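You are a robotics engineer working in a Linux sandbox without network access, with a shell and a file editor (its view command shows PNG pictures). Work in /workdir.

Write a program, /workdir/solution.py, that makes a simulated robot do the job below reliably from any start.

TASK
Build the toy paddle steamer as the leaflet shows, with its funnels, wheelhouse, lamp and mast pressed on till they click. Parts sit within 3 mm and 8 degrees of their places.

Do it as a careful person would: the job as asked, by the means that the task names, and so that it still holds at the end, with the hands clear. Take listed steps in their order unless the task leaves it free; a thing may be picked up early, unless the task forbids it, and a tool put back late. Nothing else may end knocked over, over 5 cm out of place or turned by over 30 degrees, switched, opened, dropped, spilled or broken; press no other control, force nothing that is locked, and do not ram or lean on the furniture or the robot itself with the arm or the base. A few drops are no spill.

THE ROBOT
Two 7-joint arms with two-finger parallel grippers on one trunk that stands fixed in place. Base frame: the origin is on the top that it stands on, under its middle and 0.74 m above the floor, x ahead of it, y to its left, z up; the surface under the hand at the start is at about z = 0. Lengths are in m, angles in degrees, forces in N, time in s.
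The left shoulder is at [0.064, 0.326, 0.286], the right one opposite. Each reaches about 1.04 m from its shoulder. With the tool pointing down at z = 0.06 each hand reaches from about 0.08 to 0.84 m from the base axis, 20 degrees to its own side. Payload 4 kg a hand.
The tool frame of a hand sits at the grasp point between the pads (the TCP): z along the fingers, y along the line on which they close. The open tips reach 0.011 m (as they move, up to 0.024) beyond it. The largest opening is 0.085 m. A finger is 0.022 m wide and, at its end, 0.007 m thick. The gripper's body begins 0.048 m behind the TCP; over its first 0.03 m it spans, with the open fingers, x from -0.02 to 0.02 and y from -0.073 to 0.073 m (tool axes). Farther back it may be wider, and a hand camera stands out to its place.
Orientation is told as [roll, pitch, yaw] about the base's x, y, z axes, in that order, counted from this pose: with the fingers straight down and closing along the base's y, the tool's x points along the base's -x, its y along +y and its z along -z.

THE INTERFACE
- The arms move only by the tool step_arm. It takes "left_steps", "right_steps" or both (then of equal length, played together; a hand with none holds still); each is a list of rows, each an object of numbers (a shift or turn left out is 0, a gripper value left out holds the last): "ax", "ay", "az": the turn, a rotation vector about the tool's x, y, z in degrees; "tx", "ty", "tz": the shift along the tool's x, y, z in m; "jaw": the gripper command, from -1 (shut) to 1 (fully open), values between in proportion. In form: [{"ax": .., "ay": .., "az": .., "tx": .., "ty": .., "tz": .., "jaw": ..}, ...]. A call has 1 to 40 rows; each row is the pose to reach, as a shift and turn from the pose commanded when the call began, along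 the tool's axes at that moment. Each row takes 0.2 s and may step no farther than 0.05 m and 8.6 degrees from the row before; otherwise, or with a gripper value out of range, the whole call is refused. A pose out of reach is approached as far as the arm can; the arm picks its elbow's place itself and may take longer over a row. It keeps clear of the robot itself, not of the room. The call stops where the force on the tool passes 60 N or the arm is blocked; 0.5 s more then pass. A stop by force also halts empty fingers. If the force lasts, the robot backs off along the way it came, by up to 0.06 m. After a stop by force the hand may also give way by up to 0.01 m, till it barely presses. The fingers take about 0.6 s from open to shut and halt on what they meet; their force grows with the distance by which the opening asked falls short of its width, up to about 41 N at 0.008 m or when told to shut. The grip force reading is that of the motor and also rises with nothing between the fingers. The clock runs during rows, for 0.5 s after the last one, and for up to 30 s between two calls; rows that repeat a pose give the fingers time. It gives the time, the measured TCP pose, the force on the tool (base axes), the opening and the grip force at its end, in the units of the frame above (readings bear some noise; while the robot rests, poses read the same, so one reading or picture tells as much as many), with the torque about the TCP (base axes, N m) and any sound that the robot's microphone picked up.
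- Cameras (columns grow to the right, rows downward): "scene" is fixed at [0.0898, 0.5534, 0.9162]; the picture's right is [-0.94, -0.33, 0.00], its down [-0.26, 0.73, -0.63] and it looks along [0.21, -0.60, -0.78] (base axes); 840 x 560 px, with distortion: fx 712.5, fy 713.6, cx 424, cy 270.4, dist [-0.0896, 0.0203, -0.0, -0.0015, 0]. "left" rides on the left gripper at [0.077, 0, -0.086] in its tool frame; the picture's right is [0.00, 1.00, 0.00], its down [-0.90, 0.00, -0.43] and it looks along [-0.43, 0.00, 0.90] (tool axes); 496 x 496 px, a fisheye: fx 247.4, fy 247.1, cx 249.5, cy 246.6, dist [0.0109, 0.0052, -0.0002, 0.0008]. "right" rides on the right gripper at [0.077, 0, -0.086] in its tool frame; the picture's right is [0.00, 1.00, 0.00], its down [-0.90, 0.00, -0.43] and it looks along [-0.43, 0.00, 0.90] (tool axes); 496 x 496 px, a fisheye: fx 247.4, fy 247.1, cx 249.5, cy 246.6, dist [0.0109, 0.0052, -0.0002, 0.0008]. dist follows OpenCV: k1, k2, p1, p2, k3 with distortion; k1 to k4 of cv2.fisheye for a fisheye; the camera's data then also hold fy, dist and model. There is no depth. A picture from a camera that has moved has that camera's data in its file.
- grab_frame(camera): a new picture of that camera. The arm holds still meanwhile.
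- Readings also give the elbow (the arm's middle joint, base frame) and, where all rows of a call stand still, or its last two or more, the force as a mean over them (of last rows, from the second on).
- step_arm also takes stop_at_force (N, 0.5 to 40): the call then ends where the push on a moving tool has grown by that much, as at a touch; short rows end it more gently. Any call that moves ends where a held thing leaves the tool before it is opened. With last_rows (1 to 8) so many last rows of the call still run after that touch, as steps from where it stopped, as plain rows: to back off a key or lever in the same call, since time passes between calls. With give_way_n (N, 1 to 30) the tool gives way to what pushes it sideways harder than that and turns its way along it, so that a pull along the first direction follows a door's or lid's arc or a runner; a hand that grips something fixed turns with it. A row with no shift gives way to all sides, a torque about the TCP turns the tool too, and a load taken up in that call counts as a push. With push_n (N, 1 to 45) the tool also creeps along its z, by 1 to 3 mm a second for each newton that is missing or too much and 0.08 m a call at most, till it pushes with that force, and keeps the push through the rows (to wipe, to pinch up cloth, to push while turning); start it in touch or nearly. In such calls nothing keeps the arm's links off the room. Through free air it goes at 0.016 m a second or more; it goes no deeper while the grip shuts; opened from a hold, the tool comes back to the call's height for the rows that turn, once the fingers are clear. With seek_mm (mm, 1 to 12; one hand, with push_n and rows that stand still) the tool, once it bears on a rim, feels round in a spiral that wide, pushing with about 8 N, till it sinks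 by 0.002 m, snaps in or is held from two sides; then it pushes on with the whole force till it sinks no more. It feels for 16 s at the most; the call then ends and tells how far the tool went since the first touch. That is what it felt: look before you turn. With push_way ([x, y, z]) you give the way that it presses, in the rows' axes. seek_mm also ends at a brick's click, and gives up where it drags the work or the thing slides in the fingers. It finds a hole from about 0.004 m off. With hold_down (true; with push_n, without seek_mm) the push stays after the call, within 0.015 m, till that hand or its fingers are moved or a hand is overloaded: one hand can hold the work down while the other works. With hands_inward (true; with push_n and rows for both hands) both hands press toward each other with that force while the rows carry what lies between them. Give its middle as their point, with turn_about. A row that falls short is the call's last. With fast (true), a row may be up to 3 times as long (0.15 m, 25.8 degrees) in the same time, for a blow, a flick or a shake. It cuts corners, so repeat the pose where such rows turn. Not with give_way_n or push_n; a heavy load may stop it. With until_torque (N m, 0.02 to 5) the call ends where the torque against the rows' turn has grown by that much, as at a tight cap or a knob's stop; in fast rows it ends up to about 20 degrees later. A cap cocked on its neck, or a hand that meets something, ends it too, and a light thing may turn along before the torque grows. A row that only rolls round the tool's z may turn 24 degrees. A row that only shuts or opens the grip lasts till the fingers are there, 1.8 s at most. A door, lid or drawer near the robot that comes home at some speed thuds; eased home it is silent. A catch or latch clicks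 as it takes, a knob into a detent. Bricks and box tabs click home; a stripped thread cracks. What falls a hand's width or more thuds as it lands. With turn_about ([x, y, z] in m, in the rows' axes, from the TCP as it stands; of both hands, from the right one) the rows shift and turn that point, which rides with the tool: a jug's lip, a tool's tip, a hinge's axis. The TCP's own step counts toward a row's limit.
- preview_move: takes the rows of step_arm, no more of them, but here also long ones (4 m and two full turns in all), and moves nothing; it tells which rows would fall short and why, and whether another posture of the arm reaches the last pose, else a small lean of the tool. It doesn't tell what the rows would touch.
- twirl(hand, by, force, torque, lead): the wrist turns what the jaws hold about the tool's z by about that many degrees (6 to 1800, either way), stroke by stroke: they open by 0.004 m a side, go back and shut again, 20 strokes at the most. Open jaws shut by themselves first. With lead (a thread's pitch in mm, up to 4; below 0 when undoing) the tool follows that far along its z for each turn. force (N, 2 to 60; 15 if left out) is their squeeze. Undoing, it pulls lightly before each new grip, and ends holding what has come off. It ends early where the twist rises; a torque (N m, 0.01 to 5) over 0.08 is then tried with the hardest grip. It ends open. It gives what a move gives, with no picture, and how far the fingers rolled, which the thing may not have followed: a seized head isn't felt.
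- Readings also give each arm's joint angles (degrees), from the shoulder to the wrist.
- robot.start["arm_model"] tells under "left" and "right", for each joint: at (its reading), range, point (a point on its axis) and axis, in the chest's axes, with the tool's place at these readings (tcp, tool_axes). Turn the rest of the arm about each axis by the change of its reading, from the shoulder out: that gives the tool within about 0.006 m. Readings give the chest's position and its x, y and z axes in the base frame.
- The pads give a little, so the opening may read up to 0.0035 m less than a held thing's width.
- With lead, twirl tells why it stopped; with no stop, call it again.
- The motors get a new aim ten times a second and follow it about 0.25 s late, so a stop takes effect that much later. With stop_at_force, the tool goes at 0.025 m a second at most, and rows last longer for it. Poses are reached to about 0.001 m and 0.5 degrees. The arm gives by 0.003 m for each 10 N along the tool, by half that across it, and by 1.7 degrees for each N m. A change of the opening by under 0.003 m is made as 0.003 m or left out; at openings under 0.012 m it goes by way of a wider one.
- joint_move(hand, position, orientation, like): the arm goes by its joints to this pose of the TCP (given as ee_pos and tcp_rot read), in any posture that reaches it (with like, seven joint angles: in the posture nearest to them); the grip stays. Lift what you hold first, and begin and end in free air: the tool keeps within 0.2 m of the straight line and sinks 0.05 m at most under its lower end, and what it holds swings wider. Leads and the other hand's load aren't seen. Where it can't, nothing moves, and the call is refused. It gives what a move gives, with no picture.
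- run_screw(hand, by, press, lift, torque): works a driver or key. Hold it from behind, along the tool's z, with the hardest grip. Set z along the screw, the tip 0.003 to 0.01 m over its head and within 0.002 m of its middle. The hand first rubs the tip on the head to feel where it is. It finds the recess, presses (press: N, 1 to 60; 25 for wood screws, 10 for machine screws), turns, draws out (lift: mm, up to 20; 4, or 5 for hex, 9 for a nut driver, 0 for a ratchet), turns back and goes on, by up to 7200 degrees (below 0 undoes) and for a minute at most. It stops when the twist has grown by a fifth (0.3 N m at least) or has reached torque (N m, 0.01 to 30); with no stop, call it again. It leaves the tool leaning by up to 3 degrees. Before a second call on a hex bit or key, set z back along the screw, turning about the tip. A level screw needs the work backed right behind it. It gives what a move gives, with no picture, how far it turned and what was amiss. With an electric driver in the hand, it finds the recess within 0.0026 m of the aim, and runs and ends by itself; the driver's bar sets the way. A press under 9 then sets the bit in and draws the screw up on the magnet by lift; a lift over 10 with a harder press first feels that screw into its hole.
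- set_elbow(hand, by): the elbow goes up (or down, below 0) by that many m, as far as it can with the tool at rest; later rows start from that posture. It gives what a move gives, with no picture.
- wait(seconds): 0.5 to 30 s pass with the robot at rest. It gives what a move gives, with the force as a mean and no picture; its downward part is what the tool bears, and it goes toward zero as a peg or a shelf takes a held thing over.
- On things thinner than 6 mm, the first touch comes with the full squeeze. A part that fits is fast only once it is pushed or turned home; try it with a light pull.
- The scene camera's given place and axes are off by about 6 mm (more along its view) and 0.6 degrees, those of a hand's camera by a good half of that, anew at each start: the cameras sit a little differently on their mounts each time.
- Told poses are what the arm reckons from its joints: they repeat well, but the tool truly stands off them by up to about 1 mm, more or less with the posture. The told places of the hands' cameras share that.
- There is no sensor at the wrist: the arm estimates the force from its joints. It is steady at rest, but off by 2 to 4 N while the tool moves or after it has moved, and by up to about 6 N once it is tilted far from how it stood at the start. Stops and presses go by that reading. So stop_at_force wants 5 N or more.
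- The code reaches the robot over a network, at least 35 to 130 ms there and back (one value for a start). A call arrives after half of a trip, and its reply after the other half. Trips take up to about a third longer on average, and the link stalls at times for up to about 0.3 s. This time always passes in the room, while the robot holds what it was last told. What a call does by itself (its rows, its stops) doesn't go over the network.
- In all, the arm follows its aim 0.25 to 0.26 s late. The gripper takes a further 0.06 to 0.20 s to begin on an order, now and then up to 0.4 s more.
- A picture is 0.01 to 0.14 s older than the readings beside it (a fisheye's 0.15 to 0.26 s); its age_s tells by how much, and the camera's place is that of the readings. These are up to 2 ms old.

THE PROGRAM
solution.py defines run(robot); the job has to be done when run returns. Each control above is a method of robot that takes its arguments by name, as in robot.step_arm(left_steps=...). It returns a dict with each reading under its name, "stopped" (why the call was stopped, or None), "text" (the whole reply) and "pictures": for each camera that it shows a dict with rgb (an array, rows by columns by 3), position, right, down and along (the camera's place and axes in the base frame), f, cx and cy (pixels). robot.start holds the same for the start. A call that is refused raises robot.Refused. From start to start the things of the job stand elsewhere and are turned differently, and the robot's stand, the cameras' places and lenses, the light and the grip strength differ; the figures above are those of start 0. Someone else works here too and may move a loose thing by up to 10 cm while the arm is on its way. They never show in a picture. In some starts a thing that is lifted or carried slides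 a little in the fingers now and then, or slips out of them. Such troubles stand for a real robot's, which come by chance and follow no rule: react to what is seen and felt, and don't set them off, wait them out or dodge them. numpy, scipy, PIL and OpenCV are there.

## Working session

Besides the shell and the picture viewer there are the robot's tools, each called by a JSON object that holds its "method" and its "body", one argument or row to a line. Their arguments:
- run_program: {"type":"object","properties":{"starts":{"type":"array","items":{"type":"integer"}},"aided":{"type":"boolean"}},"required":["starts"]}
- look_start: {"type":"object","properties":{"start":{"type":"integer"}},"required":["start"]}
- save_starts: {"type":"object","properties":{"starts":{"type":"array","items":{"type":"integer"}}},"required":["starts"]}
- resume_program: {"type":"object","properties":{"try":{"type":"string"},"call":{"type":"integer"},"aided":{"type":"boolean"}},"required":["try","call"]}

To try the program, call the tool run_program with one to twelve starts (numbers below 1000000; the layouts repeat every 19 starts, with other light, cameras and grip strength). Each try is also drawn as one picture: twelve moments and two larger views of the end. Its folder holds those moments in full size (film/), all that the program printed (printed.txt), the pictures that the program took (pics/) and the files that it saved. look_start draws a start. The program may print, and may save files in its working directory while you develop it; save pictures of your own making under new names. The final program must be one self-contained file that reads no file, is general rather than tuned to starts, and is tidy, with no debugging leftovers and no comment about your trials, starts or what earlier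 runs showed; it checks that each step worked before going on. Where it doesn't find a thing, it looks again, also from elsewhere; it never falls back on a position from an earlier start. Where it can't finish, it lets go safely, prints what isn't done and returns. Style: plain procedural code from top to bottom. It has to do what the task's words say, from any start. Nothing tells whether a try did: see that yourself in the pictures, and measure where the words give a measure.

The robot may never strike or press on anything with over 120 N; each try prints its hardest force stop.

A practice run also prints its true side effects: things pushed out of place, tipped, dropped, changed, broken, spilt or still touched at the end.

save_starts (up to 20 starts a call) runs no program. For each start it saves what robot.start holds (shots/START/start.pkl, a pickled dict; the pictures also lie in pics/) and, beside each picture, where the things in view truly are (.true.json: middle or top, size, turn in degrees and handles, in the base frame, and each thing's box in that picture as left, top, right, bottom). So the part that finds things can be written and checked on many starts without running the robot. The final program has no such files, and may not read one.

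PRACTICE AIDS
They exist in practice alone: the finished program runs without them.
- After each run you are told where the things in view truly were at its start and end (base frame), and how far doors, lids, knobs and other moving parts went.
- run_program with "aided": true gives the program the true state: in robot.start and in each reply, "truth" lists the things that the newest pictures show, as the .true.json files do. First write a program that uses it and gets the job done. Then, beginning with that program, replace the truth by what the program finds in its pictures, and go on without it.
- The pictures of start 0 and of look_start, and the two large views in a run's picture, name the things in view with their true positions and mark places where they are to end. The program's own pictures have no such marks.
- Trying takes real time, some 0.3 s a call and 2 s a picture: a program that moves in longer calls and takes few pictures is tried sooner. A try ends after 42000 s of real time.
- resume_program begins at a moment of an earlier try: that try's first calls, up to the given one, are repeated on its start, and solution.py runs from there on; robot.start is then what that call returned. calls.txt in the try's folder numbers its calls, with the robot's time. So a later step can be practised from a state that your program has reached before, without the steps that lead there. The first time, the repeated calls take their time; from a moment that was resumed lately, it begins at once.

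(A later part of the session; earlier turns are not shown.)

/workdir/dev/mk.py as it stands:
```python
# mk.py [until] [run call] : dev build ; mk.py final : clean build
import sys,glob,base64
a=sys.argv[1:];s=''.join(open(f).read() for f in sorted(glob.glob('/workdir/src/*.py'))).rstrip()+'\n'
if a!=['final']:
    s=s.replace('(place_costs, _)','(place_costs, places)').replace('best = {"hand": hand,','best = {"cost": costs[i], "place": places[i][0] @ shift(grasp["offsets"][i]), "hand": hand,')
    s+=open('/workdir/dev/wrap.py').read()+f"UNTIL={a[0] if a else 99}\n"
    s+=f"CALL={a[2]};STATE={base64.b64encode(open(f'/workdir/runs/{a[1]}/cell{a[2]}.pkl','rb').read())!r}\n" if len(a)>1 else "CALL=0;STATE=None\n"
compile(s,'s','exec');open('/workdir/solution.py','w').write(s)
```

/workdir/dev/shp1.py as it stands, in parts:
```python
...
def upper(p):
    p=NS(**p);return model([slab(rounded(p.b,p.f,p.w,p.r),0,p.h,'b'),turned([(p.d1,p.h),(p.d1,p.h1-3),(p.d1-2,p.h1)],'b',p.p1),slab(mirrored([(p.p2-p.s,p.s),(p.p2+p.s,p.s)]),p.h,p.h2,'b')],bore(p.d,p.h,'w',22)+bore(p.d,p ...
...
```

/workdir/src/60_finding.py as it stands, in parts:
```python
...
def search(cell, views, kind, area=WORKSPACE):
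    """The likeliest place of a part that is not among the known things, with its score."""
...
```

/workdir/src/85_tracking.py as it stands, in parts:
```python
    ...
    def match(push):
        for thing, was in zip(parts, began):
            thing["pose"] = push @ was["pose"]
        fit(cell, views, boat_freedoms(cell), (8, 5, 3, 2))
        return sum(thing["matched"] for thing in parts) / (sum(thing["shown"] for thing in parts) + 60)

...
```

View /workdir/pics/a.png

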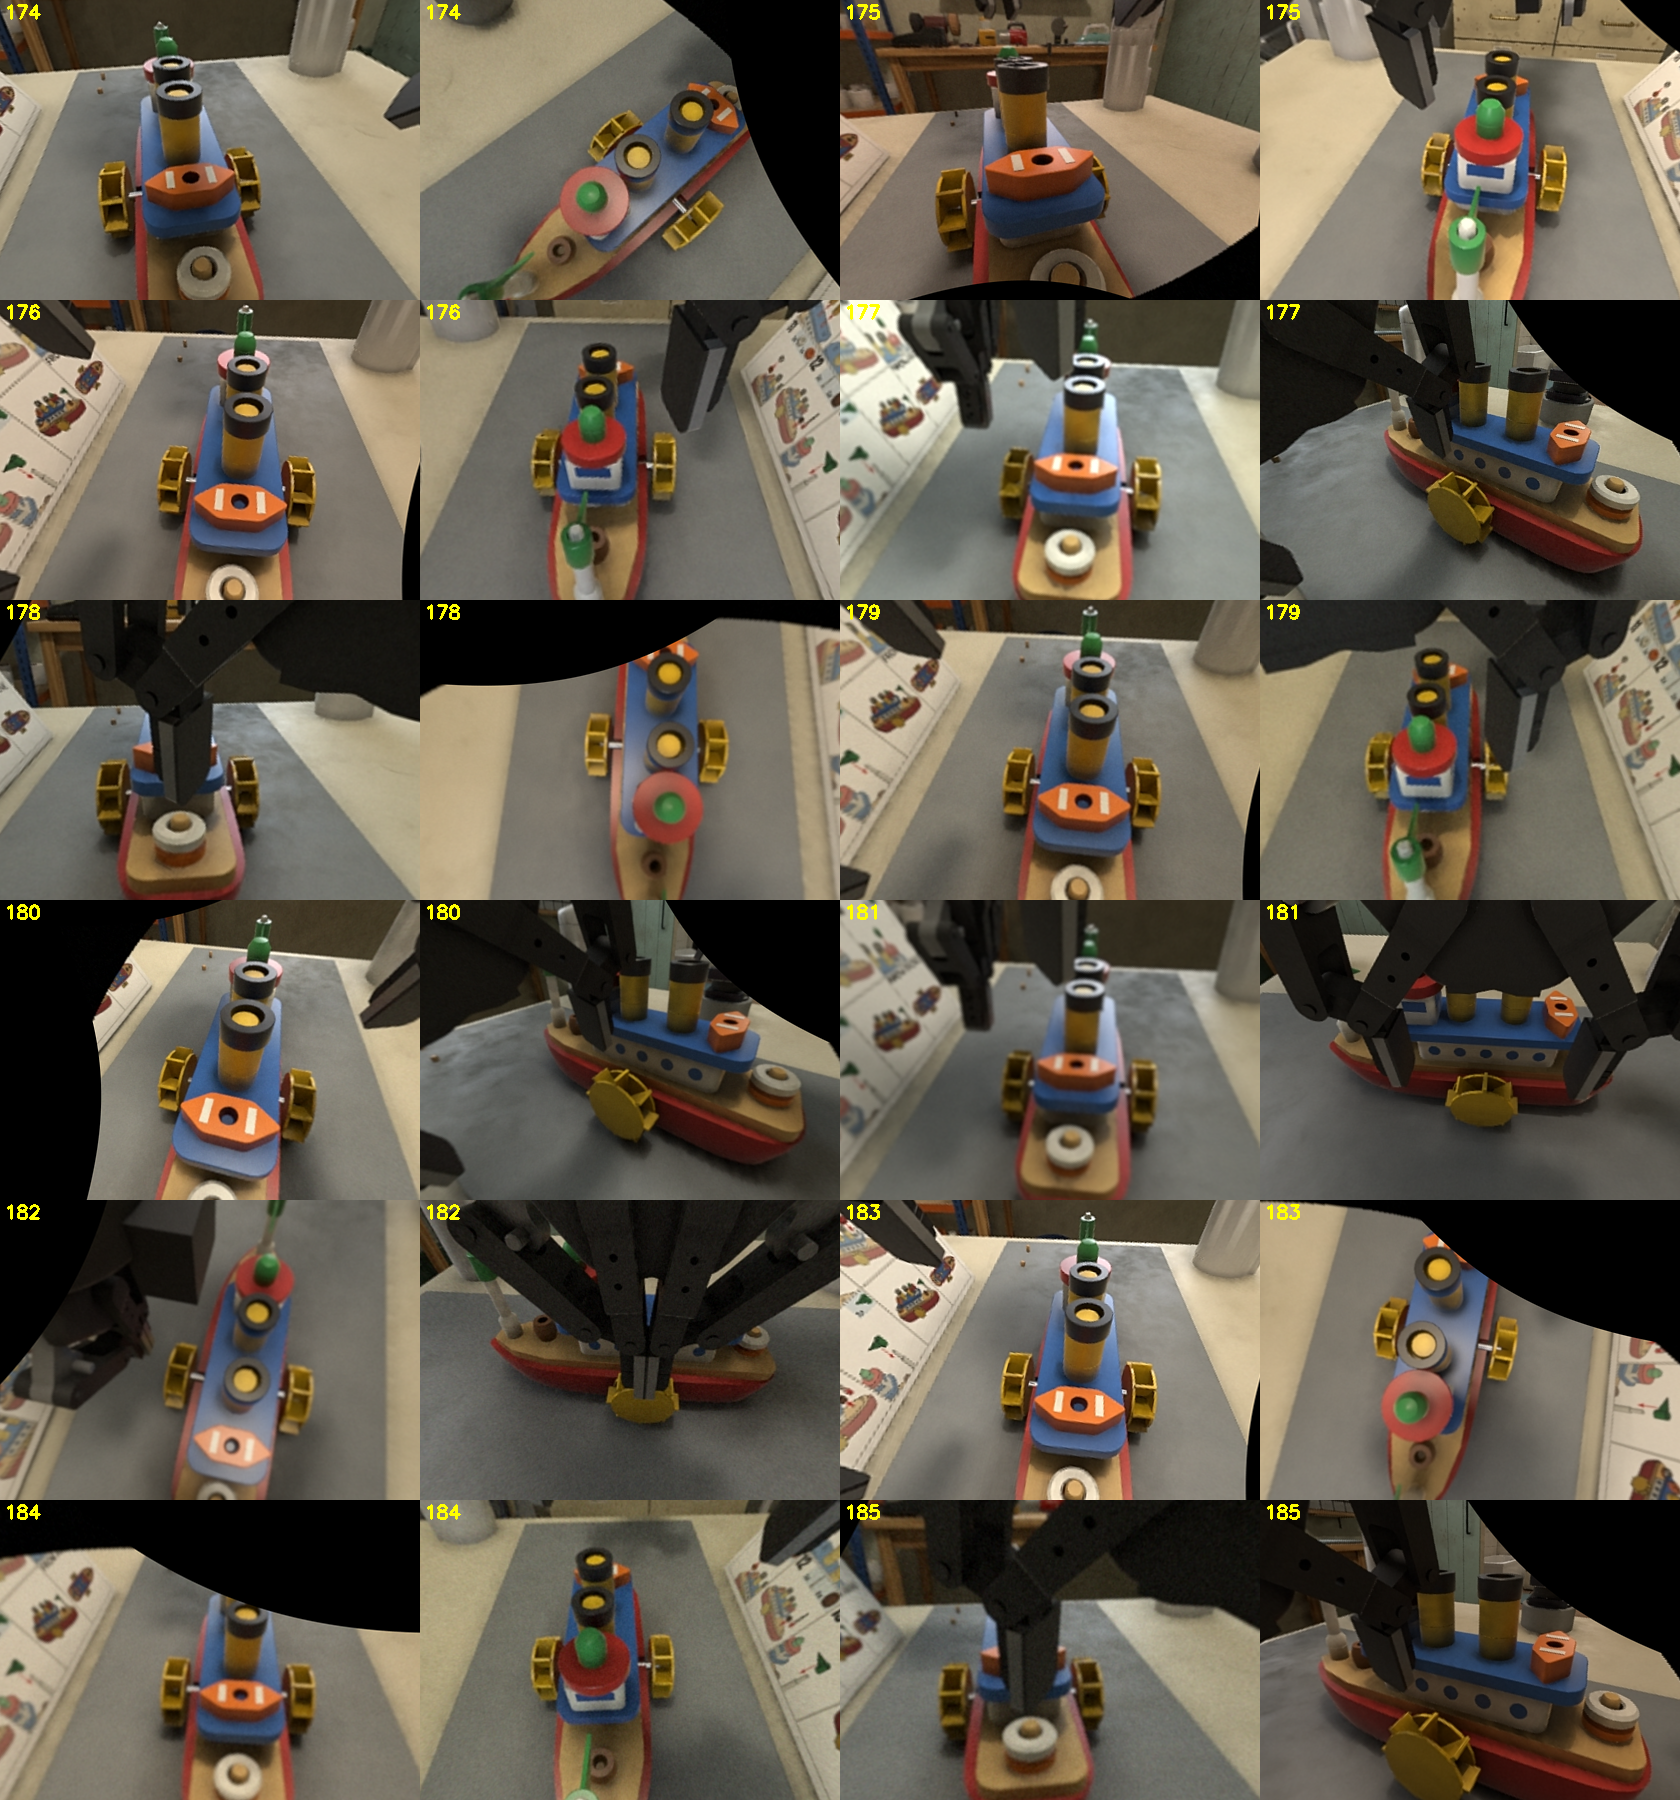

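```bash
cd /workdir; cp solution.py data/final_045.py; python dev/mk.py
```

```text
(no output)
```

{"method": "run_program", "body": {
  "starts": [186,187,188,189,190,191,192,193,194,195,196,197]
}}

```text
start 186: the program ran to its end; ended at 1178 s after 505 calls; force stops 0; side effects: none; picture: runs/046_start186/film.png
truly, at the start (base frame, m): paddle wheel axle middle [0.2, 0.23, 0.037], turned -103.0 degrees; main deck middle [0.405, -0.025, 0.025], turned -90.0 degrees; boat saloon middle [0.2, -0.02, 0.022], turned -90.0 degrees; upper deck middle [0.272, -0.298, 0.018], turned 161.0 degrees; funnel top middle [0.386, 0.252, 0.015], turned 4.0 degrees; funnel top middle [0.573, -0.289, 0.006], turned 128.0 degrees; wheelhouse roof middle [0.599, 0.274, 0.005], turned -130.0 degrees; lifeboat middle [0.268, -0.198, 0.016], turned 88.0 degrees; lifebuoy ring middle [0.328, 0.144, 0.014], turned -26.0 degrees; lifebuoy ring middle [0.33, -0.218, 0.014], turned 171.0 degrees; cargo barrel middle [0.178, -0.11, 0.019], turned -146.0 degrees; boat flag middle [0.115, -0.269, 0.01], turned 178.0 degrees; boat funnel middle [0.218, 0.07, 0.021], turned 54.0 degrees; boat funnel middle [0.409, -0.212, 0.021], turned 35.0 degrees; boat wheelhouse middle [0.175, 0.317, 0.024], turned 79.0 degrees; boat lamp middle [0.444, 0.23, 0.017], turned -136.0 degrees
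truly, at the end (base frame, m): paddle wheel axle middle [0.304, -0.005, 0.041], turned -91.0 degrees; main deck middle [0.305, -0.024, 0.065], turned -89.0 degrees; boat saloon middle [0.304, -0.004, 0.072], turned -89.0 degrees; upper deck middle [0.304, -0.005, 0.094], turned -90.0 degrees; funnel top middle [0.304, 0.017, 0.137], turned -12.0 degrees; funnel top middle [0.304, -0.027, 0.137], turned 155.0 degrees; wheelhouse roof middle [0.304, -0.061, 0.125], turned 153.0 degrees; lifeboat middle [0.303, 0.05, 0.101], turned 91.0 degrees; lifebuoy ring middle [0.303, 0.087, 0.064], turned -43.0 degrees; lifebuoy ring middle [0.303, 0.087, 0.073], turned 26.0 degrees; cargo barrel middle [0.306, -0.102, 0.069], turned 83.0 degrees; boat flag middle [0.307, -0.122, 0.129], turned -90.0 degrees; boat funnel middle [0.305, 0.018, 0.117], turned -29.0 degrees; boat funnel middle [0.305, -0.026, 0.117], turned -177.0 degrees; boat wheelhouse middle [0.305, -0.061, 0.116], turned -89.0 degrees; boat lamp middle [0.305, -0.061, 0.139], turned -98.0 degrees
The steamer is built.

start 187: the program ran to its end; ended at 1189 s after 502 calls; force stops 0; side effects: none; picture: runs/046_start187/film.png
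truly, at the start (base frame, m): paddle wheel axle middle [0.306, 0.208, 0.037], turned 85.0 degrees; main deck middle [0.405, -0.025, 0.025], turned -90.0 degrees; boat saloon middle [0.2, -0.02, 0.022], turned -90.0 degrees; upper deck middle [0.2, -0.275, 0.018], turned -90.0 degrees; funnel top middle [0.227, 0.354, 0.006], turned 170.0 degrees; funnel top middle [0.312, -0.294, 0.015], turned 6.0 degrees; wheelhouse roof middle [0.186, 0.215, 0.014], turned -103.0 degrees; lifeboat middle [0.205, -0.155, 0.016], turned -90.0 degrees; lifebuoy ring middle [0.21, 0.086, 0.014], turned 176.0 degrees; lifebuoy ring middle [0.27, -0.22, 0.014], turned -90.0 degrees; cargo barrel middle [0.096, -0.239, 0.01], turned -71.0 degrees; boat flag middle [0.366, -0.372, 0.019], turned 104.0 degrees; boat funnel middle [0.283, 0.138, 0.021], turned 10.0 degrees; boat funnel middle [0.315, -0.19, 0.021], turned 179.0 degrees; boat wheelhouse middle [0.445, 0.255, 0.024], turned -2.0 degrees; boat lamp middle [0.485, 0.303, 0.008], turned -59.0 degrees
truly, at the end (base frame, m): paddle wheel axle middle [0.307, -0.003, 0.041], turned -90.0 degrees; main deck middle [0.306, -0.022, 0.065], turned -90.0 degrees; boat saloon middle [0.305, -0.002, 0.072], turned -89.0 degrees; upper deck middle [0.305, -0.003, 0.094], turned -90.0 degrees; funnel top middle [0.305, -0.025, 0.137], turned 136.0 degrees; funnel top middle [0.305, 0.019, 0.137], turned -1.0 degrees; wheelhouse roof middle [0.305, -0.058, 0.125], turned 22.0 degrees; lifeboat middle [0.304, 0.053, 0.101], turned -91.0 degrees; lifebuoy ring middle [0.305, 0.089, 0.064], turned 155.0 degrees; lifebuoy ring middle [0.305, 0.089, 0.073], turned 72.0 degrees; cargo barrel middle [0.306, -0.1, 0.069], turned 137.0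 degrees; boat flag middle [0.306, -0.121, 0.129], turned -91.0 degrees; boat funnel middle [0.305, 0.019, 0.117], turned 0.0 degrees; boat funnel middle [0.306, -0.025, 0.117], turned -180.0 degrees; boat wheelhouse middle [0.305, -0.059, 0.116], turned -90.0 degrees; boat lamp middle [0.305, -0.059, 0.139], turned -152.0 degrees
The steamer is built.

start 188: the program ran to its end; ended at 1214 s after 531 calls; force stops 0; side effects: none; picture: runs/046_start188/film.png
truly, at the start (base frame, m): paddle wheel axle middle [0.16, 0.212, 0.037], turned -5.0 degrees; main deck middle [0.405, -0.025, 0.025], turned -90.0 degrees; boat saloon middle [0.22, -0.023, 0.022], turned 98.0 degrees; upper deck middle [0.284, -0.321, 0.018], turned -17.0 degrees; funnel top middle [0.547, 0.306, 0.006], turned 164.0 degrees; funnel top middle [0.447, -0.349, 0.015], turned -52.0 degrees; wheelhouse roof middle [0.251, 0.278, 0.014], turned 80.0 degrees; lifeboat middle [0.205, -0.155, 0.016], turned -90.0 degrees; lifebuoy ring middle [0.3, 0.173, 0.014], turned -176.0 degrees; lifebuoy ring middle [0.382, -0.209, 0.014], turned 149.0 degrees; cargo barrel middle [0.498, -0.269, 0.01], turned 52.0 degrees; boat flag middle [0.248, -0.408, 0.01], turned 15.0 degrees; boat funnel middle [0.397, 0.151, 0.021], turned -2.0 degrees; boat funnel middle [0.335, -0.22, 0.032], turned -90.0 degrees; boat wheelhouse middle [0.341, 0.234, 0.024], turned -12.0 degrees; boat lamp middle [0.251, 0.37, 0.008], turned -137.0 degrees
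truly, at the end (base frame, m): paddle wheel axle middle [0.306, -0.004, 0.041], turned -90.0 degrees; main deck middle [0.306, -0.023, 0.065], turned -90.0 degrees; boat saloon middle [0.306, -0.003, 0.072], turned 90.0 degrees; upper deck middle [0.305, -0.004, 0.094], turned -90.0 degrees; funnel top middle [0.305, 0.018, 0.137], turned 125.0 degrees; funnel top middle [0.305, -0.026, 0.137], turned 10.0 degrees; wheelhouse roof middle [0.305, -0.06, 0.125], turned 166.0 degrees; lifeboat middle [0.305, 0.052, 0.101], turned -91.0 degrees; lifebuoy ring middle [0.305, 0.088, 0.073], turned 104.0 degrees; cargo barrel middle [0.307, -0.101, 0.069], turned 61.0 degrees; boat flag middle [0.306, -0.122, 0.129], turned -89.0 degrees; boat funnel middle [0.305, 0.018, 0.117], turned -15.0 degrees; boat funnel middle [0.306, -0.026, 0.117], turned -47.0 degrees; boat wheelhouse middle [0.305, -0.06, 0.116], turned -90.0 degrees; boat lamp middle [0.305, -0.06, 0.139], turned -61.0 degrees; boat mast middle [0.306, -0.134, 0.101], turned -56.0 degrees
The steamer is built.

start 189: the program ran to its end; ended at 1623 s after 633 calls; force stops 0; side effects: none; picture: runs/046_start189/film.png
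truly, at the start (base frame, m): paddle wheel axle middle [0.158, 0.209, 0.033], turned -133.0 degrees; main deck middle [0.405, -0.025, 0.025], turned -90.0 degrees; boat saloon middle [0.2, -0.02, 0.022], turned -90.0 degrees; upper deck middle [0.192, -0.343, 0.018], turned 49.0 degrees; funnel top middle [0.447, 0.345, 0.012], turned -40.0 degrees; funnel top middle [0.499, -0.397, 0.006], turned 152.0 degrees; wheelhouse roof middle [0.216, 0.318, 0.014], turned -73.0 degrees; lifeboat middle [0.199, -0.227, 0.016], turned 42.0 degrees; lifebuoy ring middle [0.205, 0.11, 0.014], turned -90.0 degrees; lifebuoy ring middle [0.385, -0.217, 0.014], turned -57.0 degrees; cargo barrel middle [0.373, -0.408, 0.01], turned -9.0 degrees; boat flag middle [0.514, -0.284, 0.01], turned -2.0 degrees; boat funnel middle [0.328, 0.173, 0.021], turned -73.0 degrees; boat funnel middle [0.335, -0.22, 0.032], turned -90.0 degrees; boat wheelhouse middle [0.291, 0.227, 0.024], turned -119.0 degrees; boat lamp middle [0.293, 0.377, 0.008], turned 127.0 degrees
truly, at the end (base frame, m): paddle wheel axle middle [0.306, -0.003, 0.041], turned 89.0 degrees; main deck middle [0.306, -0.024, 0.065], turned -90.0 degrees; boat saloon middle [0.306, -0.004, 0.072], turned -90.0 degrees; upper deck middle [0.306, -0.004, 0.094], turned -90.0 degrees; funnel top middle [0.305, 0.018, 0.137], turned 174.0 degrees; funnel top middle [0.305, -0.026, 0.137], turned -140.0 degrees; wheelhouse roof middle [0.306, -0.059, 0.125], turned 37.0 degrees; lifeboat middle [0.307, 0.053, 0.101], turned 90.0 degrees; lifebuoy ring middle [0.306, 0.088, 0.073], turned -103.0 degrees; cargo barrel middle [0.305, -0.102, 0.069], turned 127.0 degrees; boat flag middle [0.306, -0.123, 0.129], turned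 -90.0 degrees; boat funnel middle [0.305, 0.018, 0.117], turned 0.0 degrees; boat funnel middle [0.305, -0.026, 0.117], turned -52.0 degrees; boat wheelhouse middle [0.305, -0.06, 0.116], turned -90.0 degrees; boat lamp middle [0.305, -0.06, 0.139], turned 88.0 degrees; boat mast middle [0.306, -0.135, 0.101], turned -48.0 degrees
The steamer is built.

start 190: the program ran to its end; ended at 1280 s after 543 calls; force stops 0; side effects: none; picture: runs/046_start190/film.png
truly, at the start (base frame, m): paddle wheel axle middle [0.271, 0.216, 0.037], turned 93.0 degrees; main deck middle [0.455, -0.025, 0.025], turned -90.0 degrees; boat saloon middle [0.25, -0.02, 0.022], turned -90.0 degrees; upper deck middle [0.231, -0.327, 0.018], turned 115.0 degrees; funnel top middle [0.465, 0.363, 0.006], turned 30.0 degrees; funnel top middle [0.383, -0.247, 0.015], turned -78.0 degrees; wheelhouse roof middle [0.219, 0.289, 0.014], turned -124.0 degrees; lifeboat middle [0.269, -0.144, 0.016], turned 53.0 degrees; lifebuoy ring middle [0.284, 0.103, 0.014], turned 102.0 degrees; lifebuoy ring middle [0.328, -0.199, 0.014], turned -55.0 degrees; cargo barrel middle [0.384, -0.379, 0.019], turned 125.0 degrees; boat flag middle [0.313, -0.328, 0.019], turned -86.0 degrees; boat funnel middle [0.41, 0.18, 0.021], turned -31.0 degrees; boat funnel middle [0.415, -0.199, 0.021], turned 114.0 degrees; boat wheelhouse middle [0.434, 0.238, 0.024], turned -168.0 degrees; boat lamp middle [0.491, 0.138, 0.017], turned 159.0 degrees
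truly, at the end (base frame, m): paddle wheel axle middle [0.355, -0.004, 0.041], turned 90.0 degrees; main deck middle [0.355, -0.023, 0.065], turned -90.0 degrees; boat saloon middle [0.355, -0.004, 0.072], turned -90.0 degrees; upper deck middle [0.354, -0.004, 0.094], turned -90.0 degrees; funnel top middle [0.354, -0.026, 0.137], turned -116.0 degrees; funnel top middle [0.354, 0.018, 0.137], turned -120.0 degrees; wheelhouse roof middle [0.355, -0.06, 0.125], turned 13.0 degrees; lifeboat middle [0.354, 0.051, 0.101], turned 92.0 degrees; lifebuoy ring middle [0.354, 0.087, 0.064], turned 5.0 degrees; lifebuoy ring middle [0.354, 0.088, 0.073], turned 119.0 degrees; cargo barrel middle [0.356, -0.101, 0.069], turned 65.0 degrees; boat flag middle [0.356, -0.121, 0.129], turned -90.0 degrees; boat funnel middle [0.355, 0.018, 0.117], turned -15.0 degrees; boat funnel middle [0.355, -0.026, 0.117], turned -134.0 degrees; boat wheelhouse middle [0.355, -0.06, 0.116], turned -90.0 degrees; boat lamp middle [0.355, -0.06, 0.139], turned -87.0 degrees
The steamer is built.

start 191: the program ran to its end; ended at 1179 s after 522 calls; force stops 0; side effects: none; picture: runs/046_start191/film.png
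truly, at the start (base frame, m): paddle wheel axle middle [0.29, 0.221, 0.037], turned 81.0 degrees; main deck middle [0.455, -0.025, 0.025], turned -90.0 degrees; boat saloon middle [0.25, -0.02, 0.022], turned -90.0 degrees; upper deck middle [0.209, -0.366, 0.018], turned 17.0 degrees; funnel top middle [0.351, 0.347, 0.012], turned 33.0 degrees; funnel top middle [0.14, -0.243, 0.006], turned -123.0 degrees; wheelhouse roof middle [0.212, 0.304, 0.014], turned -76.0 degrees; lifeboat middle [0.255, -0.155, 0.016], turned -90.0 degrees; lifebuoy ring middle [0.246, -0.113, 0.014], turned 24.0 degrees; lifebuoy ring middle [0.43, -0.227, 0.014], turned 161.0 degrees; cargo barrel middle [0.579, -0.299, 0.01], turned 160.0 degrees; boat flag middle [0.495, -0.338, 0.019], turned -63.0 degrees; boat funnel middle [0.462, 0.143, 0.021], turned -63.0 degrees; boat funnel middle [0.385, -0.22, 0.032], turned -90.0 degrees; boat wheelhouse middle [0.384, 0.203, 0.024], turned 99.0 degrees; boat lamp middle [0.448, 0.363, 0.008], turned 23.0 degrees
truly, at the end (base frame, m): paddle wheel axle middle [0.355, -0.001, 0.041], turned 90.0 degrees; main deck middle [0.355, -0.021, 0.065], turned -90.0 degrees; boat saloon middle [0.355, -0.001, 0.072], turned -90.0 degrees; upper deck middle [0.355, -0.001, 0.094], turned -90.0 degrees; funnel top middle [0.355, 0.02, 0.137], turned -103.0 degrees; funnel top middle [0.354, -0.024, 0.137], turned 82.0 degrees; wheelhouse roof middle [0.355, -0.057, 0.125], turned 28.0 degrees; lifeboat middle [0.354, 0.054, 0.101], turned -90.0 degrees; lifebuoy ring middle [0.355, 0.09, 0.064], turned -122.0 degrees; lifebuoy ring middle [0.355, 0.09, 0.073], turned -33.0 degrees; cargo barrel middle [0.356, -0.099, 0.069], turned 59.0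 degrees; boat flag middle [0.355, -0.12, 0.129], turned -90.0 degrees; boat funnel middle [0.355, 0.02, 0.117], turned -15.0 degrees; boat funnel middle [0.355, -0.024, 0.117], turned -47.0 degrees; boat wheelhouse middle [0.355, -0.057, 0.116], turned -90.0 degrees; boat lamp middle [0.355, -0.057, 0.139], turned -141.0 degrees
The steamer is built.

start 192: the program ran to its end; ended at 1273 s after 572 calls; force stops 0; side effects: none; picture: runs/046_start192/film.png
truly, at the start (base frame, m): paddle wheel axle middle [0.287, 0.212, 0.037], turned 105.0 degrees; main deck middle [0.405, -0.025, 0.025], turned -90.0 degrees; boat saloon middle [0.2, -0.02, 0.022], turned -90.0 degrees; upper deck middle [0.196, -0.345, 0.018], turned -145.0 degrees; funnel top middle [0.562, 0.345, 0.006], turned 47.0 degrees; funnel top middle [0.31, -0.384, 0.013], turned -7.0 degrees; wheelhouse roof middle [0.471, 0.298, 0.009], turned 73.0 degrees; lifeboat middle [0.226, -0.137, 0.016], turned -104.0 degrees; lifebuoy ring middle [0.205, 0.11, 0.014], turned -90.0 degrees; lifebuoy ring middle [0.296, -0.195, 0.014], turned -82.0 degrees; cargo barrel middle [0.498, -0.26, 0.01], turned -113.0 degrees; boat flag middle [0.171, -0.199, 0.019], turned -72.0 degrees; boat funnel middle [0.379, 0.169, 0.021], turned -159.0 degrees; boat funnel middle [0.387, -0.205, 0.021], turned -78.0 degrees; boat wheelhouse middle [0.391, 0.248, 0.024], turned -141.0 degrees; boat lamp middle [0.265, 0.318, 0.017], turned 155.0 degrees
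truly, at the end (base frame, m): paddle wheel axle middle [0.305, -0.004, 0.041], turned 90.0 degrees; main deck middle [0.305, -0.023, 0.065], turned -90.0 degrees; boat saloon middle [0.305, -0.004, 0.072], turned -89.0 degrees; upper deck middle [0.304, -0.005, 0.094], turned -90.0 degrees; funnel top middle [0.305, -0.026, 0.137], turned -9.0 degrees; funnel top middle [0.304, 0.017, 0.137], turned 150.0 degrees; wheelhouse roof middle [0.304, -0.06, 0.125], turned 0.0 degrees; lifeboat middle [0.303, 0.05, 0.101], turned 89.0 degrees; lifebuoy ring middle [0.304, 0.088, 0.064], turned -123.0 degrees; lifebuoy ring middle [0.304, 0.087, 0.073], turned 132.0 degrees; cargo barrel middle [0.306, -0.101, 0.069], turned -96.0 degrees; boat flag middle [0.306, -0.122, 0.129], turned -89.0 degrees; boat funnel middle [0.305, 0.018, 0.117], turned 39.0 degrees; boat funnel middle [0.305, -0.026, 0.117], turned -165.0 degrees; boat wheelhouse middle [0.305, -0.061, 0.116], turned -89.0 degrees; boat lamp middle [0.305, -0.061, 0.139], turned -62.0 degrees
The steamer is built.

start 193: the program ran to its end; ended at 1159 s after 515 calls; force stops 0; side effects: none; picture: runs/046_start193/film.png
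truly, at the start (base frame, m): paddle wheel axle middle [0.182, 0.216, 0.033], turned -59.0 degrees; main deck middle [0.455, -0.025, 0.025], turned -90.0 degrees; boat saloon middle [0.25, -0.02, 0.022], turned -90.0 degrees; upper deck middle [0.259, -0.33, 0.018], turned 158.0 degrees; funnel top middle [0.362, 0.328, 0.015], turned 148.0 degrees; funnel top middle [0.24, -0.245, 0.015], turned -141.0 degrees; wheelhouse roof middle [0.398, 0.205, 0.014], turned -31.0 degrees; lifeboat middle [0.255, -0.155, 0.016], turned -90.0 degrees; lifebuoy ring middle [0.284, 0.161, 0.014], turned 27.0 degrees; lifebuoy ring middle [0.39, -0.212, 0.014], turned 73.0 degrees; cargo barrel middle [0.489, -0.368, 0.019], turned 70.0 degrees; boat flag middle [0.574, -0.349, 0.01], turned -119.0 degrees; boat funnel middle [0.454, 0.144, 0.021], turned -150.0 degrees; boat funnel middle [0.253, -0.117, 0.021], turned 1.0 degrees; boat wheelhouse middle [0.59, 0.245, 0.015], turned -16.0 degrees; boat lamp middle [0.497, 0.285, 0.017], turned 132.0 degrees
truly, at the end (base frame, m): paddle wheel axle middle [0.355, -0.003, 0.041], turned -91.0 degrees; main deck middle [0.355, -0.022, 0.065], turned -90.0 degrees; boat saloon middle [0.356, -0.002, 0.072], turned -90.0 degrees; upper deck middle [0.356, -0.002, 0.094], turned -90.0 degrees; funnel top middle [0.354, -0.026, 0.137], turned -153.0 degrees; funnel top middle [0.354, 0.018, 0.137], turned -180.0 degrees; wheelhouse roof middle [0.356, -0.058, 0.125], turned 43.0 degrees; lifeboat middle [0.356, 0.054, 0.101], turned -90.0 degrees; lifebuoy ring middle [0.355, 0.089, 0.064], turned -37.0 degrees; lifebuoy ring middle [0.355, 0.089, 0.073], turned 34.0 degrees; cargo barrel middle [0.356, -0.1, 0.069], turned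 -22.0 degrees; boat flag middle [0.355, -0.12, 0.129], turned -90.0 degrees; boat funnel middle [0.355, -0.025, 0.117], turned 90.0 degrees; boat funnel middle [0.355, 0.019, 0.117], turned -150.0 degrees; boat wheelhouse middle [0.356, -0.058, 0.116], turned -90.0 degrees; boat lamp middle [0.356, -0.058, 0.139], turned -178.0 degrees
The steamer is built.

start 194: the program ran to its end; ended at 1191 s after 512 calls; force stops 0; side effects: none; picture: runs/046_start194/film.png
truly, at the start (base frame, m): paddle wheel axle middle [0.109, 0.199, 0.028], turned -162.0 degrees; main deck middle [0.455, -0.025, 0.025], turned -90.0 degrees; boat saloon middle [0.25, -0.02, 0.022], turned -90.0 degrees; upper deck middle [0.226, -0.318, 0.018], turned -3.0 degrees; funnel top middle [0.385, 0.197, 0.015], turned 26.0 degrees; funnel top middle [0.503, -0.29, 0.015], turned -106.0 degrees; wheelhouse roof middle [0.226, 0.339, 0.014], turned -20.0 degrees; lifeboat middle [0.255, -0.155, 0.016], turned -90.0 degrees; lifebuoy ring middle [0.293, 0.173, 0.014], turned 112.0 degrees; lifebuoy ring middle [0.32, -0.22, 0.014], turned -90.0 degrees; cargo barrel middle [0.545, -0.364, 0.01], turned -114.0 degrees; boat flag middle [0.162, -0.237, 0.01], turned 27.0 degrees; boat funnel middle [0.413, 0.15, 0.021], turned -144.0 degrees; boat funnel middle [0.425, -0.181, 0.021], turned -163.0 degrees; boat wheelhouse middle [0.342, 0.311, 0.024], turned -155.0 degrees; boat lamp middle [0.556, 0.267, 0.008], turned -18.0 degrees
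truly, at the end (base frame, m): paddle wheel axle middle [0.356, -0.003, 0.041], turned 90.0 degrees; main deck middle [0.355, -0.023, 0.065], turned -90.0 degrees; boat saloon middle [0.355, -0.003, 0.072], turned -90.0 degrees; upper deck middle [0.354, -0.004, 0.094], turned -90.0 degrees; funnel top middle [0.354, 0.018, 0.137], turned 28.0 degrees; funnel top middle [0.354, -0.025, 0.137], turned -51.0 degrees; wheelhouse roof middle [0.355, -0.059, 0.125], turned 64.0 degrees; lifeboat middle [0.353, 0.052, 0.101], turned -90.0 degrees; lifebuoy ring middle [0.354, 0.089, 0.064], turned 59.0 degrees; lifebuoy ring middle [0.354, 0.088, 0.073], turned -126.0 degrees; cargo barrel middle [0.355, -0.101, 0.069], turned 164.0 degrees; boat flag middle [0.356, -0.121, 0.129], turned -89.0 degrees; boat funnel middle [0.355, 0.019, 0.117], turned -30.0 degrees; boat funnel middle [0.355, -0.025, 0.117], turned -166.0 degrees; boat wheelhouse middle [0.355, -0.06, 0.116], turned -91.0 degrees; boat lamp middle [0.355, -0.06, 0.139], turned -63.0 degrees
The steamer is built.

start 195: the program ran to its end; ended at 1252 s after 533 calls; force stops 0; side effects: none; picture: runs/046_start195/film.png
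truly, at the start (base frame, m): paddle wheel axle middle [0.23, 0.195, 0.037], turned -90.0 degrees; main deck middle [0.405, -0.025, 0.025], turned -90.0 degrees; boat saloon middle [0.216, -0.028, 0.022], turned -103.0 degrees; upper deck middle [0.239, -0.331, 0.018], turned -92.0 degrees; funnel top middle [0.434, 0.346, 0.012], turned -42.0 degrees; funnel top middle [0.519, -0.265, 0.006], turned -102.0 degrees; wheelhouse roof middle [0.408, 0.25, 0.014], turned 61.0 degrees; lifeboat middle [0.235, -0.205, 0.016], turned 80.0 degrees; lifebuoy ring middle [0.197, 0.08, 0.014], turned 60.0 degrees; lifebuoy ring middle [0.382, -0.192, 0.014], turned -11.0 degrees; cargo barrel middle [0.38, -0.351, 0.019], turned -121.0 degrees; boat flag middle [0.379, -0.4, 0.01], turned 31.0 degrees; boat funnel middle [0.365, 0.153, 0.021], turned -100.0 degrees; boat funnel middle [0.297, -0.203, 0.021], turned 62.0 degrees; boat wheelhouse middle [0.133, 0.274, 0.019], turned -180.0 degrees; boat lamp middle [0.339, 0.369, 0.008], turned -153.0 degrees
truly, at the end (base frame, m): paddle wheel axle middle [0.306, -0.003, 0.041], turned -92.0 degrees; main deck middle [0.307, -0.023, 0.065], turned -90.0 degrees; boat saloon middle [0.307, -0.003, 0.072], turned 89.0 degrees; upper deck middle [0.307, -0.003, 0.094], turned -91.0 degrees; funnel top middle [0.306, 0.018, 0.137], turned -176.0 degrees; funnel top middle [0.305, -0.026, 0.137], turned 42.0 degrees; wheelhouse roof middle [0.307, -0.058, 0.125], turned 141.0 degrees; lifeboat middle [0.307, 0.054, 0.101], turned 90.0 degrees; lifebuoy ring middle [0.308, 0.089, 0.064], turned 33.0 degrees; lifebuoy ring middle [0.308, 0.089, 0.073], turned 31.0 degrees; cargo barrel middle [0.307, -0.1, 0.069], turned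 120.0 degrees; boat flag middle [0.306, -0.121, 0.129], turned -90.0 degrees; boat funnel middle [0.306, 0.019, 0.117], turned -45.0 degrees; boat funnel middle [0.306, -0.025, 0.117], turned -150.0 degrees; boat wheelhouse middle [0.306, -0.059, 0.116], turned -91.0 degrees; boat lamp middle [0.306, -0.059, 0.139], turned -88.0 degrees
The steamer is built.

start 196: the program ran to its end; ended at 1462 s after 639 calls; force stops 0; side effects: none; picture: runs/046_start196/film.png
truly, at the start (base frame, m): paddle wheel axle middle [0.41, 0.234, 0.037], turned 89.0 degrees; main deck middle [0.405, -0.025, 0.025], turned -90.0 degrees; boat saloon middle [0.201, -0.053, 0.022], turned 65.0 degrees; upper deck middle [0.164, -0.311, 0.018], turned -86.0 degrees; funnel top middle [0.061, 0.239, 0.006], turned -137.0 degrees; funnel top middle [0.27, -0.375, 0.015], turned 138.0 degrees; wheelhouse roof middle [0.416, 0.335, 0.014], turned -152.0 degrees; lifeboat middle [0.205, -0.155, 0.016], turned -90.0 degrees; lifebuoy ring middle [0.264, 0.144, 0.014], turned -100.0 degrees; lifebuoy ring middle [0.27, -0.22, 0.014], turned -90.0 degrees; cargo barrel middle [0.448, -0.274, 0.019], turned -143.0 degrees; boat flag middle [0.376, -0.359, 0.019], turned 108.0 degrees; boat funnel middle [0.405, 0.18, 0.032], turned -90.0 degrees; boat funnel middle [0.362, -0.208, 0.021], turned -36.0 degrees; boat wheelhouse middle [0.287, 0.364, 0.015], turned 102.0 degrees; boat lamp middle [0.247, 0.234, 0.017], turned -132.0 degrees
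truly, at the end (base frame, m): paddle wheel axle middle [0.305, -0.001, 0.041], turned 90.0 degrees; main deck middle [0.305, -0.021, 0.065], turned -90.0 degrees; boat saloon middle [0.305, -0.001, 0.072], turned -90.0 degrees; upper deck middle [0.305, -0.001, 0.094], turned -89.0 degrees; funnel top middle [0.304, 0.02, 0.137], turned 3.0 degrees; funnel top middle [0.306, -0.023, 0.137], turned 116.0 degrees; wheelhouse roof middle [0.306, -0.057, 0.125], turned -135.0 degrees; lifeboat middle [0.303, 0.055, 0.101], turned -91.0 degrees; lifebuoy ring middle [0.304, 0.091, 0.064], turned -165.0 degrees; lifebuoy ring middle [0.304, 0.091, 0.073], turned 85.0 degrees; cargo barrel middle [0.306, -0.098, 0.069], turned 129.0 degrees; boat flag middle [0.305, -0.119, 0.129], turned -91.0 degrees; boat funnel middle [0.305, 0.021, 0.117], turned -133.0 degrees; boat funnel middle [0.305, -0.023, 0.117], turned -135.0 degrees; boat wheelhouse middle [0.306, -0.057, 0.116], turned -89.0 degrees; boat lamp middle [0.306, -0.057, 0.139], turned -35.0 degrees
The steamer is built.

start 197: the program ran to its end; ended at 1190 s after 539 calls; force stops 0; side effects: none; picture: runs/046_start197/film.png
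truly, at the start (base frame, m): paddle wheel axle middle [0.218, 0.177, 0.033], turned -81.0 degrees; main deck middle [0.455, -0.025, 0.025], turned -90.0 degrees; boat saloon middle [0.25, -0.02, 0.022], turned -90.0 degrees; upper deck middle [0.272, -0.307, 0.018], turned -151.0 degrees; funnel top middle [0.32, 0.285, 0.015], turned 43.0 degrees; funnel top middle [0.64, -0.313, 0.006], turned -173.0 degrees; wheelhouse roof middle [0.385, 0.347, 0.011], turned 41.0 degrees; lifeboat middle [0.255, -0.132, 0.016], turned -173.0 degrees; lifebuoy ring middle [0.255, 0.11, 0.014], turned -90.0 degrees; lifebuoy ring middle [0.34, -0.213, 0.014], turned 11.0 degrees; cargo barrel middle [0.431, -0.378, 0.019], turned -91.0 degrees; boat flag middle [0.501, -0.333, 0.019], turned 101.0 degrees; boat funnel middle [0.378, 0.149, 0.021], turned -88.0 degrees; boat funnel middle [0.461, -0.21, 0.021], turned 102.0 degrees; boat wheelhouse middle [0.487, 0.166, 0.024], turned 108.0 degrees; boat lamp middle [0.273, 0.338, 0.017], turned -60.0 degrees
truly, at the end (base frame, m): paddle wheel axle middle [0.355, -0.005, 0.041], turned -90.0 degrees; main deck middle [0.356, -0.023, 0.065], turned -90.0 degrees; boat saloon middle [0.355, -0.004, 0.072], turned -90.0 degrees; upper deck middle [0.355, -0.004, 0.094], turned -90.0 degrees; funnel top middle [0.355, 0.017, 0.137], turned 41.0 degrees; funnel top middle [0.355, -0.026, 0.137], turned -17.0 degrees; wheelhouse roof middle [0.356, -0.06, 0.125], turned -152.0 degrees; lifeboat middle [0.354, 0.052, 0.101], turned -90.0 degrees; lifebuoy ring middle [0.354, 0.087, 0.064], turned -110.0 degrees; lifebuoy ring middle [0.354, 0.088, 0.073], turned -178.0 degrees; cargo barrel middle [0.356, -0.102, 0.069],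 turned -149.0 degrees; boat flag middle [0.356, -0.123, 0.129], turned -90.0 degrees; boat funnel middle [0.355, 0.018, 0.117], turned -161.0 degrees; boat funnel middle [0.355, -0.026, 0.117], turned -135.0 degrees; boat wheelhouse middle [0.356, -0.06, 0.116], turned 90.0 degrees; boat lamp middle [0.356, -0.06, 0.139], turned -166.0 degrees
The steamer is built.
```

```bash
cd /workdir; python dev/mk.py final; for r in runs/046_*; do python - $r <<'E'
import sys,re
st='';ev=[];snaps=0;fmax=0
for l in open(sys.argv[1]+'/log.txt'):
    if l.startswith('STEP'): st=l.split()[1]
    snaps+='snap' in l
    m=re.search(r'F \[(.*?)\]',l)
    if m:
        f=max(abs(float(x)) for x in m[1].split());fmax=max(fmax,f)
        if f>14 and ' press ' not in l: ev.append(f"{st}:F{f:.0f}@{l.split()[3]}")
    if l.startswith('  !') and '!way' not in l: ev.append(st+':'+l.split()[0][1:])
    if 'thud' in l or "'pop" in l: ev.append(st+':'+re.search('thud|pop',l)[0].upper())
    if 'stopped' in l and ' down ' not in l: ev.append(st+':'+l.split()[3]+'/'+l.split('hand): ')[-1][:22].strip())
    m=re.match(r'  short (\S+)',l)
    if m and float(m[1])>6: ev.append(f'{st}:short{m[1]}')
    if re.match(r'  (held|seen \D+) False|  close \d+ False',l): ev.append(st+':'+l.split()[0]+'False')
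print(sys.argv[1][-3:],'snaps',snaps,'F',fmax,*ev)
E
done
```

```text
186 snaps 5 F 23.0
187 snaps 5 F 29.0 12:set_down
188 snaps 5 F 29.0 1:set_down 1:set_down/the force on the tool 12:set_down 12:set_down/the force on the tool
189 snaps 5 F 21.0 9:short7.5 10:travel/the held thing left th 10:forget 10:survey_again 10:forget 10:forget 12:set_down 12:set_down/the force on the tool 17:THUD 17:travel/the held thing left th 17:forget 17:survey_again 17:set_down 17:set_down/the force on the tool 17:set_down 17:set_down/the force on the tool
190 snaps 5 F 26.0 16:travel/the held thing left th 16:forget 16:survey_again
191 snaps 5 F 28.0 12:set_down 12:set_down/the force on the tool
192 snaps 5 F 24.0 5:travel/the held thing left th 5:forget 5:survey_again 5:forget 5:forget
193 snaps 5 F 23.0 9:set_down 9:set_down/the force on the tool
194 snaps 5 F 30.0 12:set_down
195 snaps 5 F 21.0 1:set_down 1:set_down/the force on the tool 9:set_down 9:set_down/the force on the tool 12:set_down
196 snaps 5 F 30.0 1:set_down 1:set_down/the force on the tool 9:set_down 9:set_down/the force on the tool 12:forget 12:closeFalse 12:survey_again 12:set_down 12:set_down/the force on the tool 14:travel/the held thing left th 14:forget 14:survey_again 14:forget
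197 snaps 5 F 27.0 9:short6.7
```

```bash
cd /workdir; grep -n -A5 '"wheelhouse"' src/30_parts.py | cut -c1-160 | head -40; grep -n "TWO_ENDED =\|REVERSIBLE =\|ROUND =" src/*.py; grep -n -A12 "^def symmetries" src/*.py | cut -d- -f3-; bash dev/lg.sh 046_start197 9 60 | cut -c1-170
```

```text
113:            "upper deck": upper_deck_shape, "funnel": funnel_shape, "wheelhouse": wheelhouse_shape,
114-            "lifeboat": lifeboat_shape, "lamp": lamp_shape, "mast": mast_shape, "flag": flag_shape}[kind]()
115-
116-
117-BIG = ("main deck", "saloon", "upper deck", "axle")
118:SMALL = ("funnel", "lifeboat", "orange ring", "wheelhouse", "white ring", "roof", "lamp", "flag", "barrel",
119-         "funnel top", "mast")
120-DECKS = ("main deck", "upper deck")
121-FLAT = DECKS + ("saloon", "lifeboat")
122-ROUND = ("funnel", "funnel top", "roof", "lamp", "orange ring", "white ring", "barrel", "mast")
123-REVERSIBLE = ("funnel top", "roof", "orange ring", "white ring", "barrel", "flag")
src/30_parts.py:122:ROUND = ("funnel", "funnel top", "roof", "lamp", "orange ring", "white ring", "barrel", "mast")
src/30_parts.py:123:REVERSIBLE = ("funnel top", "roof", "orange ring", "white ring", "barrel", "flag")
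src/30_parts.py:124:TWO_ENDED = ("axle", "saloon", "lifeboat", "board")
src/30_parts.py:128:def symmetries(kind):
    """The moves, in its own frame, that leave a part looking the same."""
    spins = [turn(Z, a) for a in range(0, 360, 15 if kind in ROUND else 180 if kind in TWO_ENDED else 360)]
    if kind == "axle":
        return [spin @ turn(Y, a) for spin in spins for a in range(0, 360, 15)]
    flip = shift(2 * shape_of(kind)["middle"] * Z) @ turn(X, 180)
    return spins + [spin @ flip for spin in spins if kind in REVERSIBLE]


def nearest_twin(kind, pose, like):
    """Of the poses in which a part looks as it does in this one, that which is turned least from another."""
    pose = min((pose @ same for same in symmetries(kind)), key=lambda twin: gap(twin, like)[1])
    if kind in ROUND + ("axle",):
STEP 9 wheelhouse call 247 MB 258
 plan wheelhouse (4.68, 'left', 46, 52, 37) 0.8s
 close 250 True 0.52 [487.9 165.7 24. ] moved [-0. -0.3 -0.2] [-0.2 0. 0. ]
 plan wheelhouse (4.23, 'left', 46, 53, 37) 0.4s
 held True 1.18 m 0.67 hull [ 0.2 -0.2 -0. ] [-0. 0. 0.4] slid [-0.1 0.1 -0.4] [-0.1 -0.3 -0.2] off [-1.6 0.4 16.9] [-0.6 0.2 0.1]
 short 6.7
 held True 1.15 m 0.7 hull [ 0.4 -0.1 -0. ] [ 0. -0. -0.2] slid [ 0.9 -0.2 -0.3] [ 0. -0.1 0. ] off [-1.2 -0.3 17.1] [ 0.2 0.2 -0.3]
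 short 1.9
 289 l let_go 4 [353.9 -42.9 169.8] F [ 0. -4. -0.] w39.1
 seen wheelhouse True True 1.22 hull [ 0.1 -0.3 0. ] [ 0. -0. 0.] off [ 0.7 -0.2 1. ] [-0.2 0.4 -0.2]
STEP 10 roof call 293 MB 258
 plan roof (3.88, 'left', 51, 14, 7) 11.7s
 close 296 True 1.01 [385.3 346.1 10.8] moved [-0.3 1. -0.6] [0.5 0.1 0. ]
 plan roof (3.46, 'left', 51, 15, 7) 10.6s
 held True 0.94 m 0.8 hull [ 0.5 0.1 -0. ] [ 0. -0. 0.1] slid [0.1 1. 0.2] [-0.6 1.3 -0.3] off [-0.7 0.4 26.6] [-1.1 0.9 0. ]
 short -0.2
 312 l let_go 4 [354.9 -61.1 194.8] F [-0. -3. -1.] w44.9
 seen roof True True 0.89 hull [-0.1 0.2 -0. ] [-0. 0. -0.1] off [ 0.1 -0.1 0. ] [-0.6 0.5 -0. ]
STEP 11 lifeboat call 316 MB 258
 plan lifeboat (2.28, 'right', 62, 15, 15) 2.5s
 close 321 True 1.19 [ 254.1 -132.2 15.5] moved [ 0.8 0.1 -0. ] [-0. -0. 0.1]
 plan lifeboat (1.78, 'right', 62, 15, 15) 1.0s
 held True 1.23 m 0.68 hull [-0.2 0.7 0. ] [ 0. -0. 0.2] slid [ 0. 0.8 -0.1] [-0.5 1.1 -0.5] off [-0.1 0.5 17.3] [0.6 0.9 0.5]
 short 0.3
 335 r let_go 4 [354.7 50.9 168.8] F [ 0. 2. -1.] w55.7
 seen lifeboat True True 1.31 hull [-0.3 0.2 -0. ] [-0. -0. -0.2] off [-0.4 0.9 -0.1] [ 1. 0.1 -0.2]
STEP 12 lamp call 339 MB 258
 plan lamp (7.18, 'left', 28, 30, 60) 7.4s
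 close 342 True 0.75 [272.4 337.4 17. ] moved [-0. 0.7 -0.4] [2.9 0. 0. ]
 plan lamp (6.73, 'left', 28, 30, 60) 5.6s
 held True 0.72 m 0.79 hull [ 0.2 -0.7 -0. ] [ 0. -0. -0.1] slid [-0.6 0. 0.2] [-0. 3.9 -0.8] off [-1.8 0.3 16.5] [0.9 4.1 0. ]
 held True 0.71 m 0.79 hull [ 0.1 -0.1 0. ] [ 0. -0. 0.] slid [ 0.4 -0. 0.7] [-0.3 -4.4 -1.2] off [ 0.6 0.1 16.8] [ 1.2 -4.2 0. ]
 held True 0.7 m 0.8 hull [ 0.1 -0. -0. ] [-0. 0. -0.] slid [-0.5 0.3 -0.7] [-0.1 2.9 -0.5] off [-0.6 0.2 17.7] [0.3 2.8 0. ]
 short 1.2
 381 l true_up 3 [337.5 -66.5 153.1] F [ 2. -5. 4.] w15.6
 386 l true_up 2 [336.1 -66.5 152.9] F [ 2. -4. 4.] w15.6
 aside [55.8 -0. ] yaws [-90.2, -90.0, -89.6]
 392 l let_go 4 [336. -68.2 199.8] F [ 0. -3. -4.] w20.5
 seen lamp True True 0.77 hull [ 0.2 0.1 -0. ] [ 0. 0. -0.] off [ 0. -0.1 0.1] [-0.6 0.6 0. ]
STEP 13 orange ring call 396 MB 258
 plan orange ring (3.9, 'left', 39, 8, 8) 17.1s
 close 399 True 1.09 [254.7 109.8 13.5] moved [-0.1 -0.3 0. ] [ 0. 0. -0.]
 plan orange ring (3.42, 'left', 39, 8, 8) 21.6s
 held True 0.85 m 0.68 hull [0.4 0.2 0. ] [ 0. -0. 0.4] slid [-0.8 0.2 0.5] [-0.1 -2. 0.8] off [-1.3 0.7 28.4] [ 1.6 1.4 -0. ]
 short -1.0
 413 l let_go 4 [354.7 94.5 135. ] F [-0. -1. -3.] w32.4
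 seen orange ring True True 0.52 hull [-0.1 0.1 0. ] [-0. -0. 0.1] off [ 0.2 -1.1 -1.4] [-0.1 0.3 -0. ]
STEP 14 white ring call 417 MB 258
 plan white ring (3.05, 'right', 39, 15, 15) 12.1s
 close 420 True 1.1 [ 339.8 -212.7 13.5] moved [-0.2 0.5 -0. ] [-0. 0. -0.]
 plan white ring (2.56, 'right', 39, 15, 15) 6.8s
 held True 0.88 m 0.62 hull [ 0.1 -0.2 -0. ] [-0. -0. -0.3] slid [ 0.7 -0.4 -0.4] [ 0. -3.1 0.7] off [ 0.1 0.9 22.4] [ 3.1 -0.2 -0. ]
 held True 0.87 m 0.63 hull [-0.1 -0. -0. ] [-0. -0. -0.1] slid [ 0.4 -0. 0.4] [ 0. -0.9 0.2] off [-0.5 0.5 21. ] [ 0.8 -0.3 -0. ]
 short 1.4
 441 r let_go 4 [355.2 89.6 143.7] F [-0. 1. 0.] w33.1
 seen white ring True True 0.92 hull [-0.1 0. -0. ] [ 0. -0. 0.1] off [-0.3 0.1 -0. ] [ 0.9 -0.3 0. ]
STEP 15 barrel call 445 MB 258
 plan barrel (1.2, 'right', 32, 6, 8) 3.5s
 close 448 True 1.14 [ 430.4 -377.7 19. ] moved [-0.6 0.6 -0.3] [1.7 1.2 0. ]
 plan barrel (0.75, 'right', 32, 8, 8) 4.5s
```

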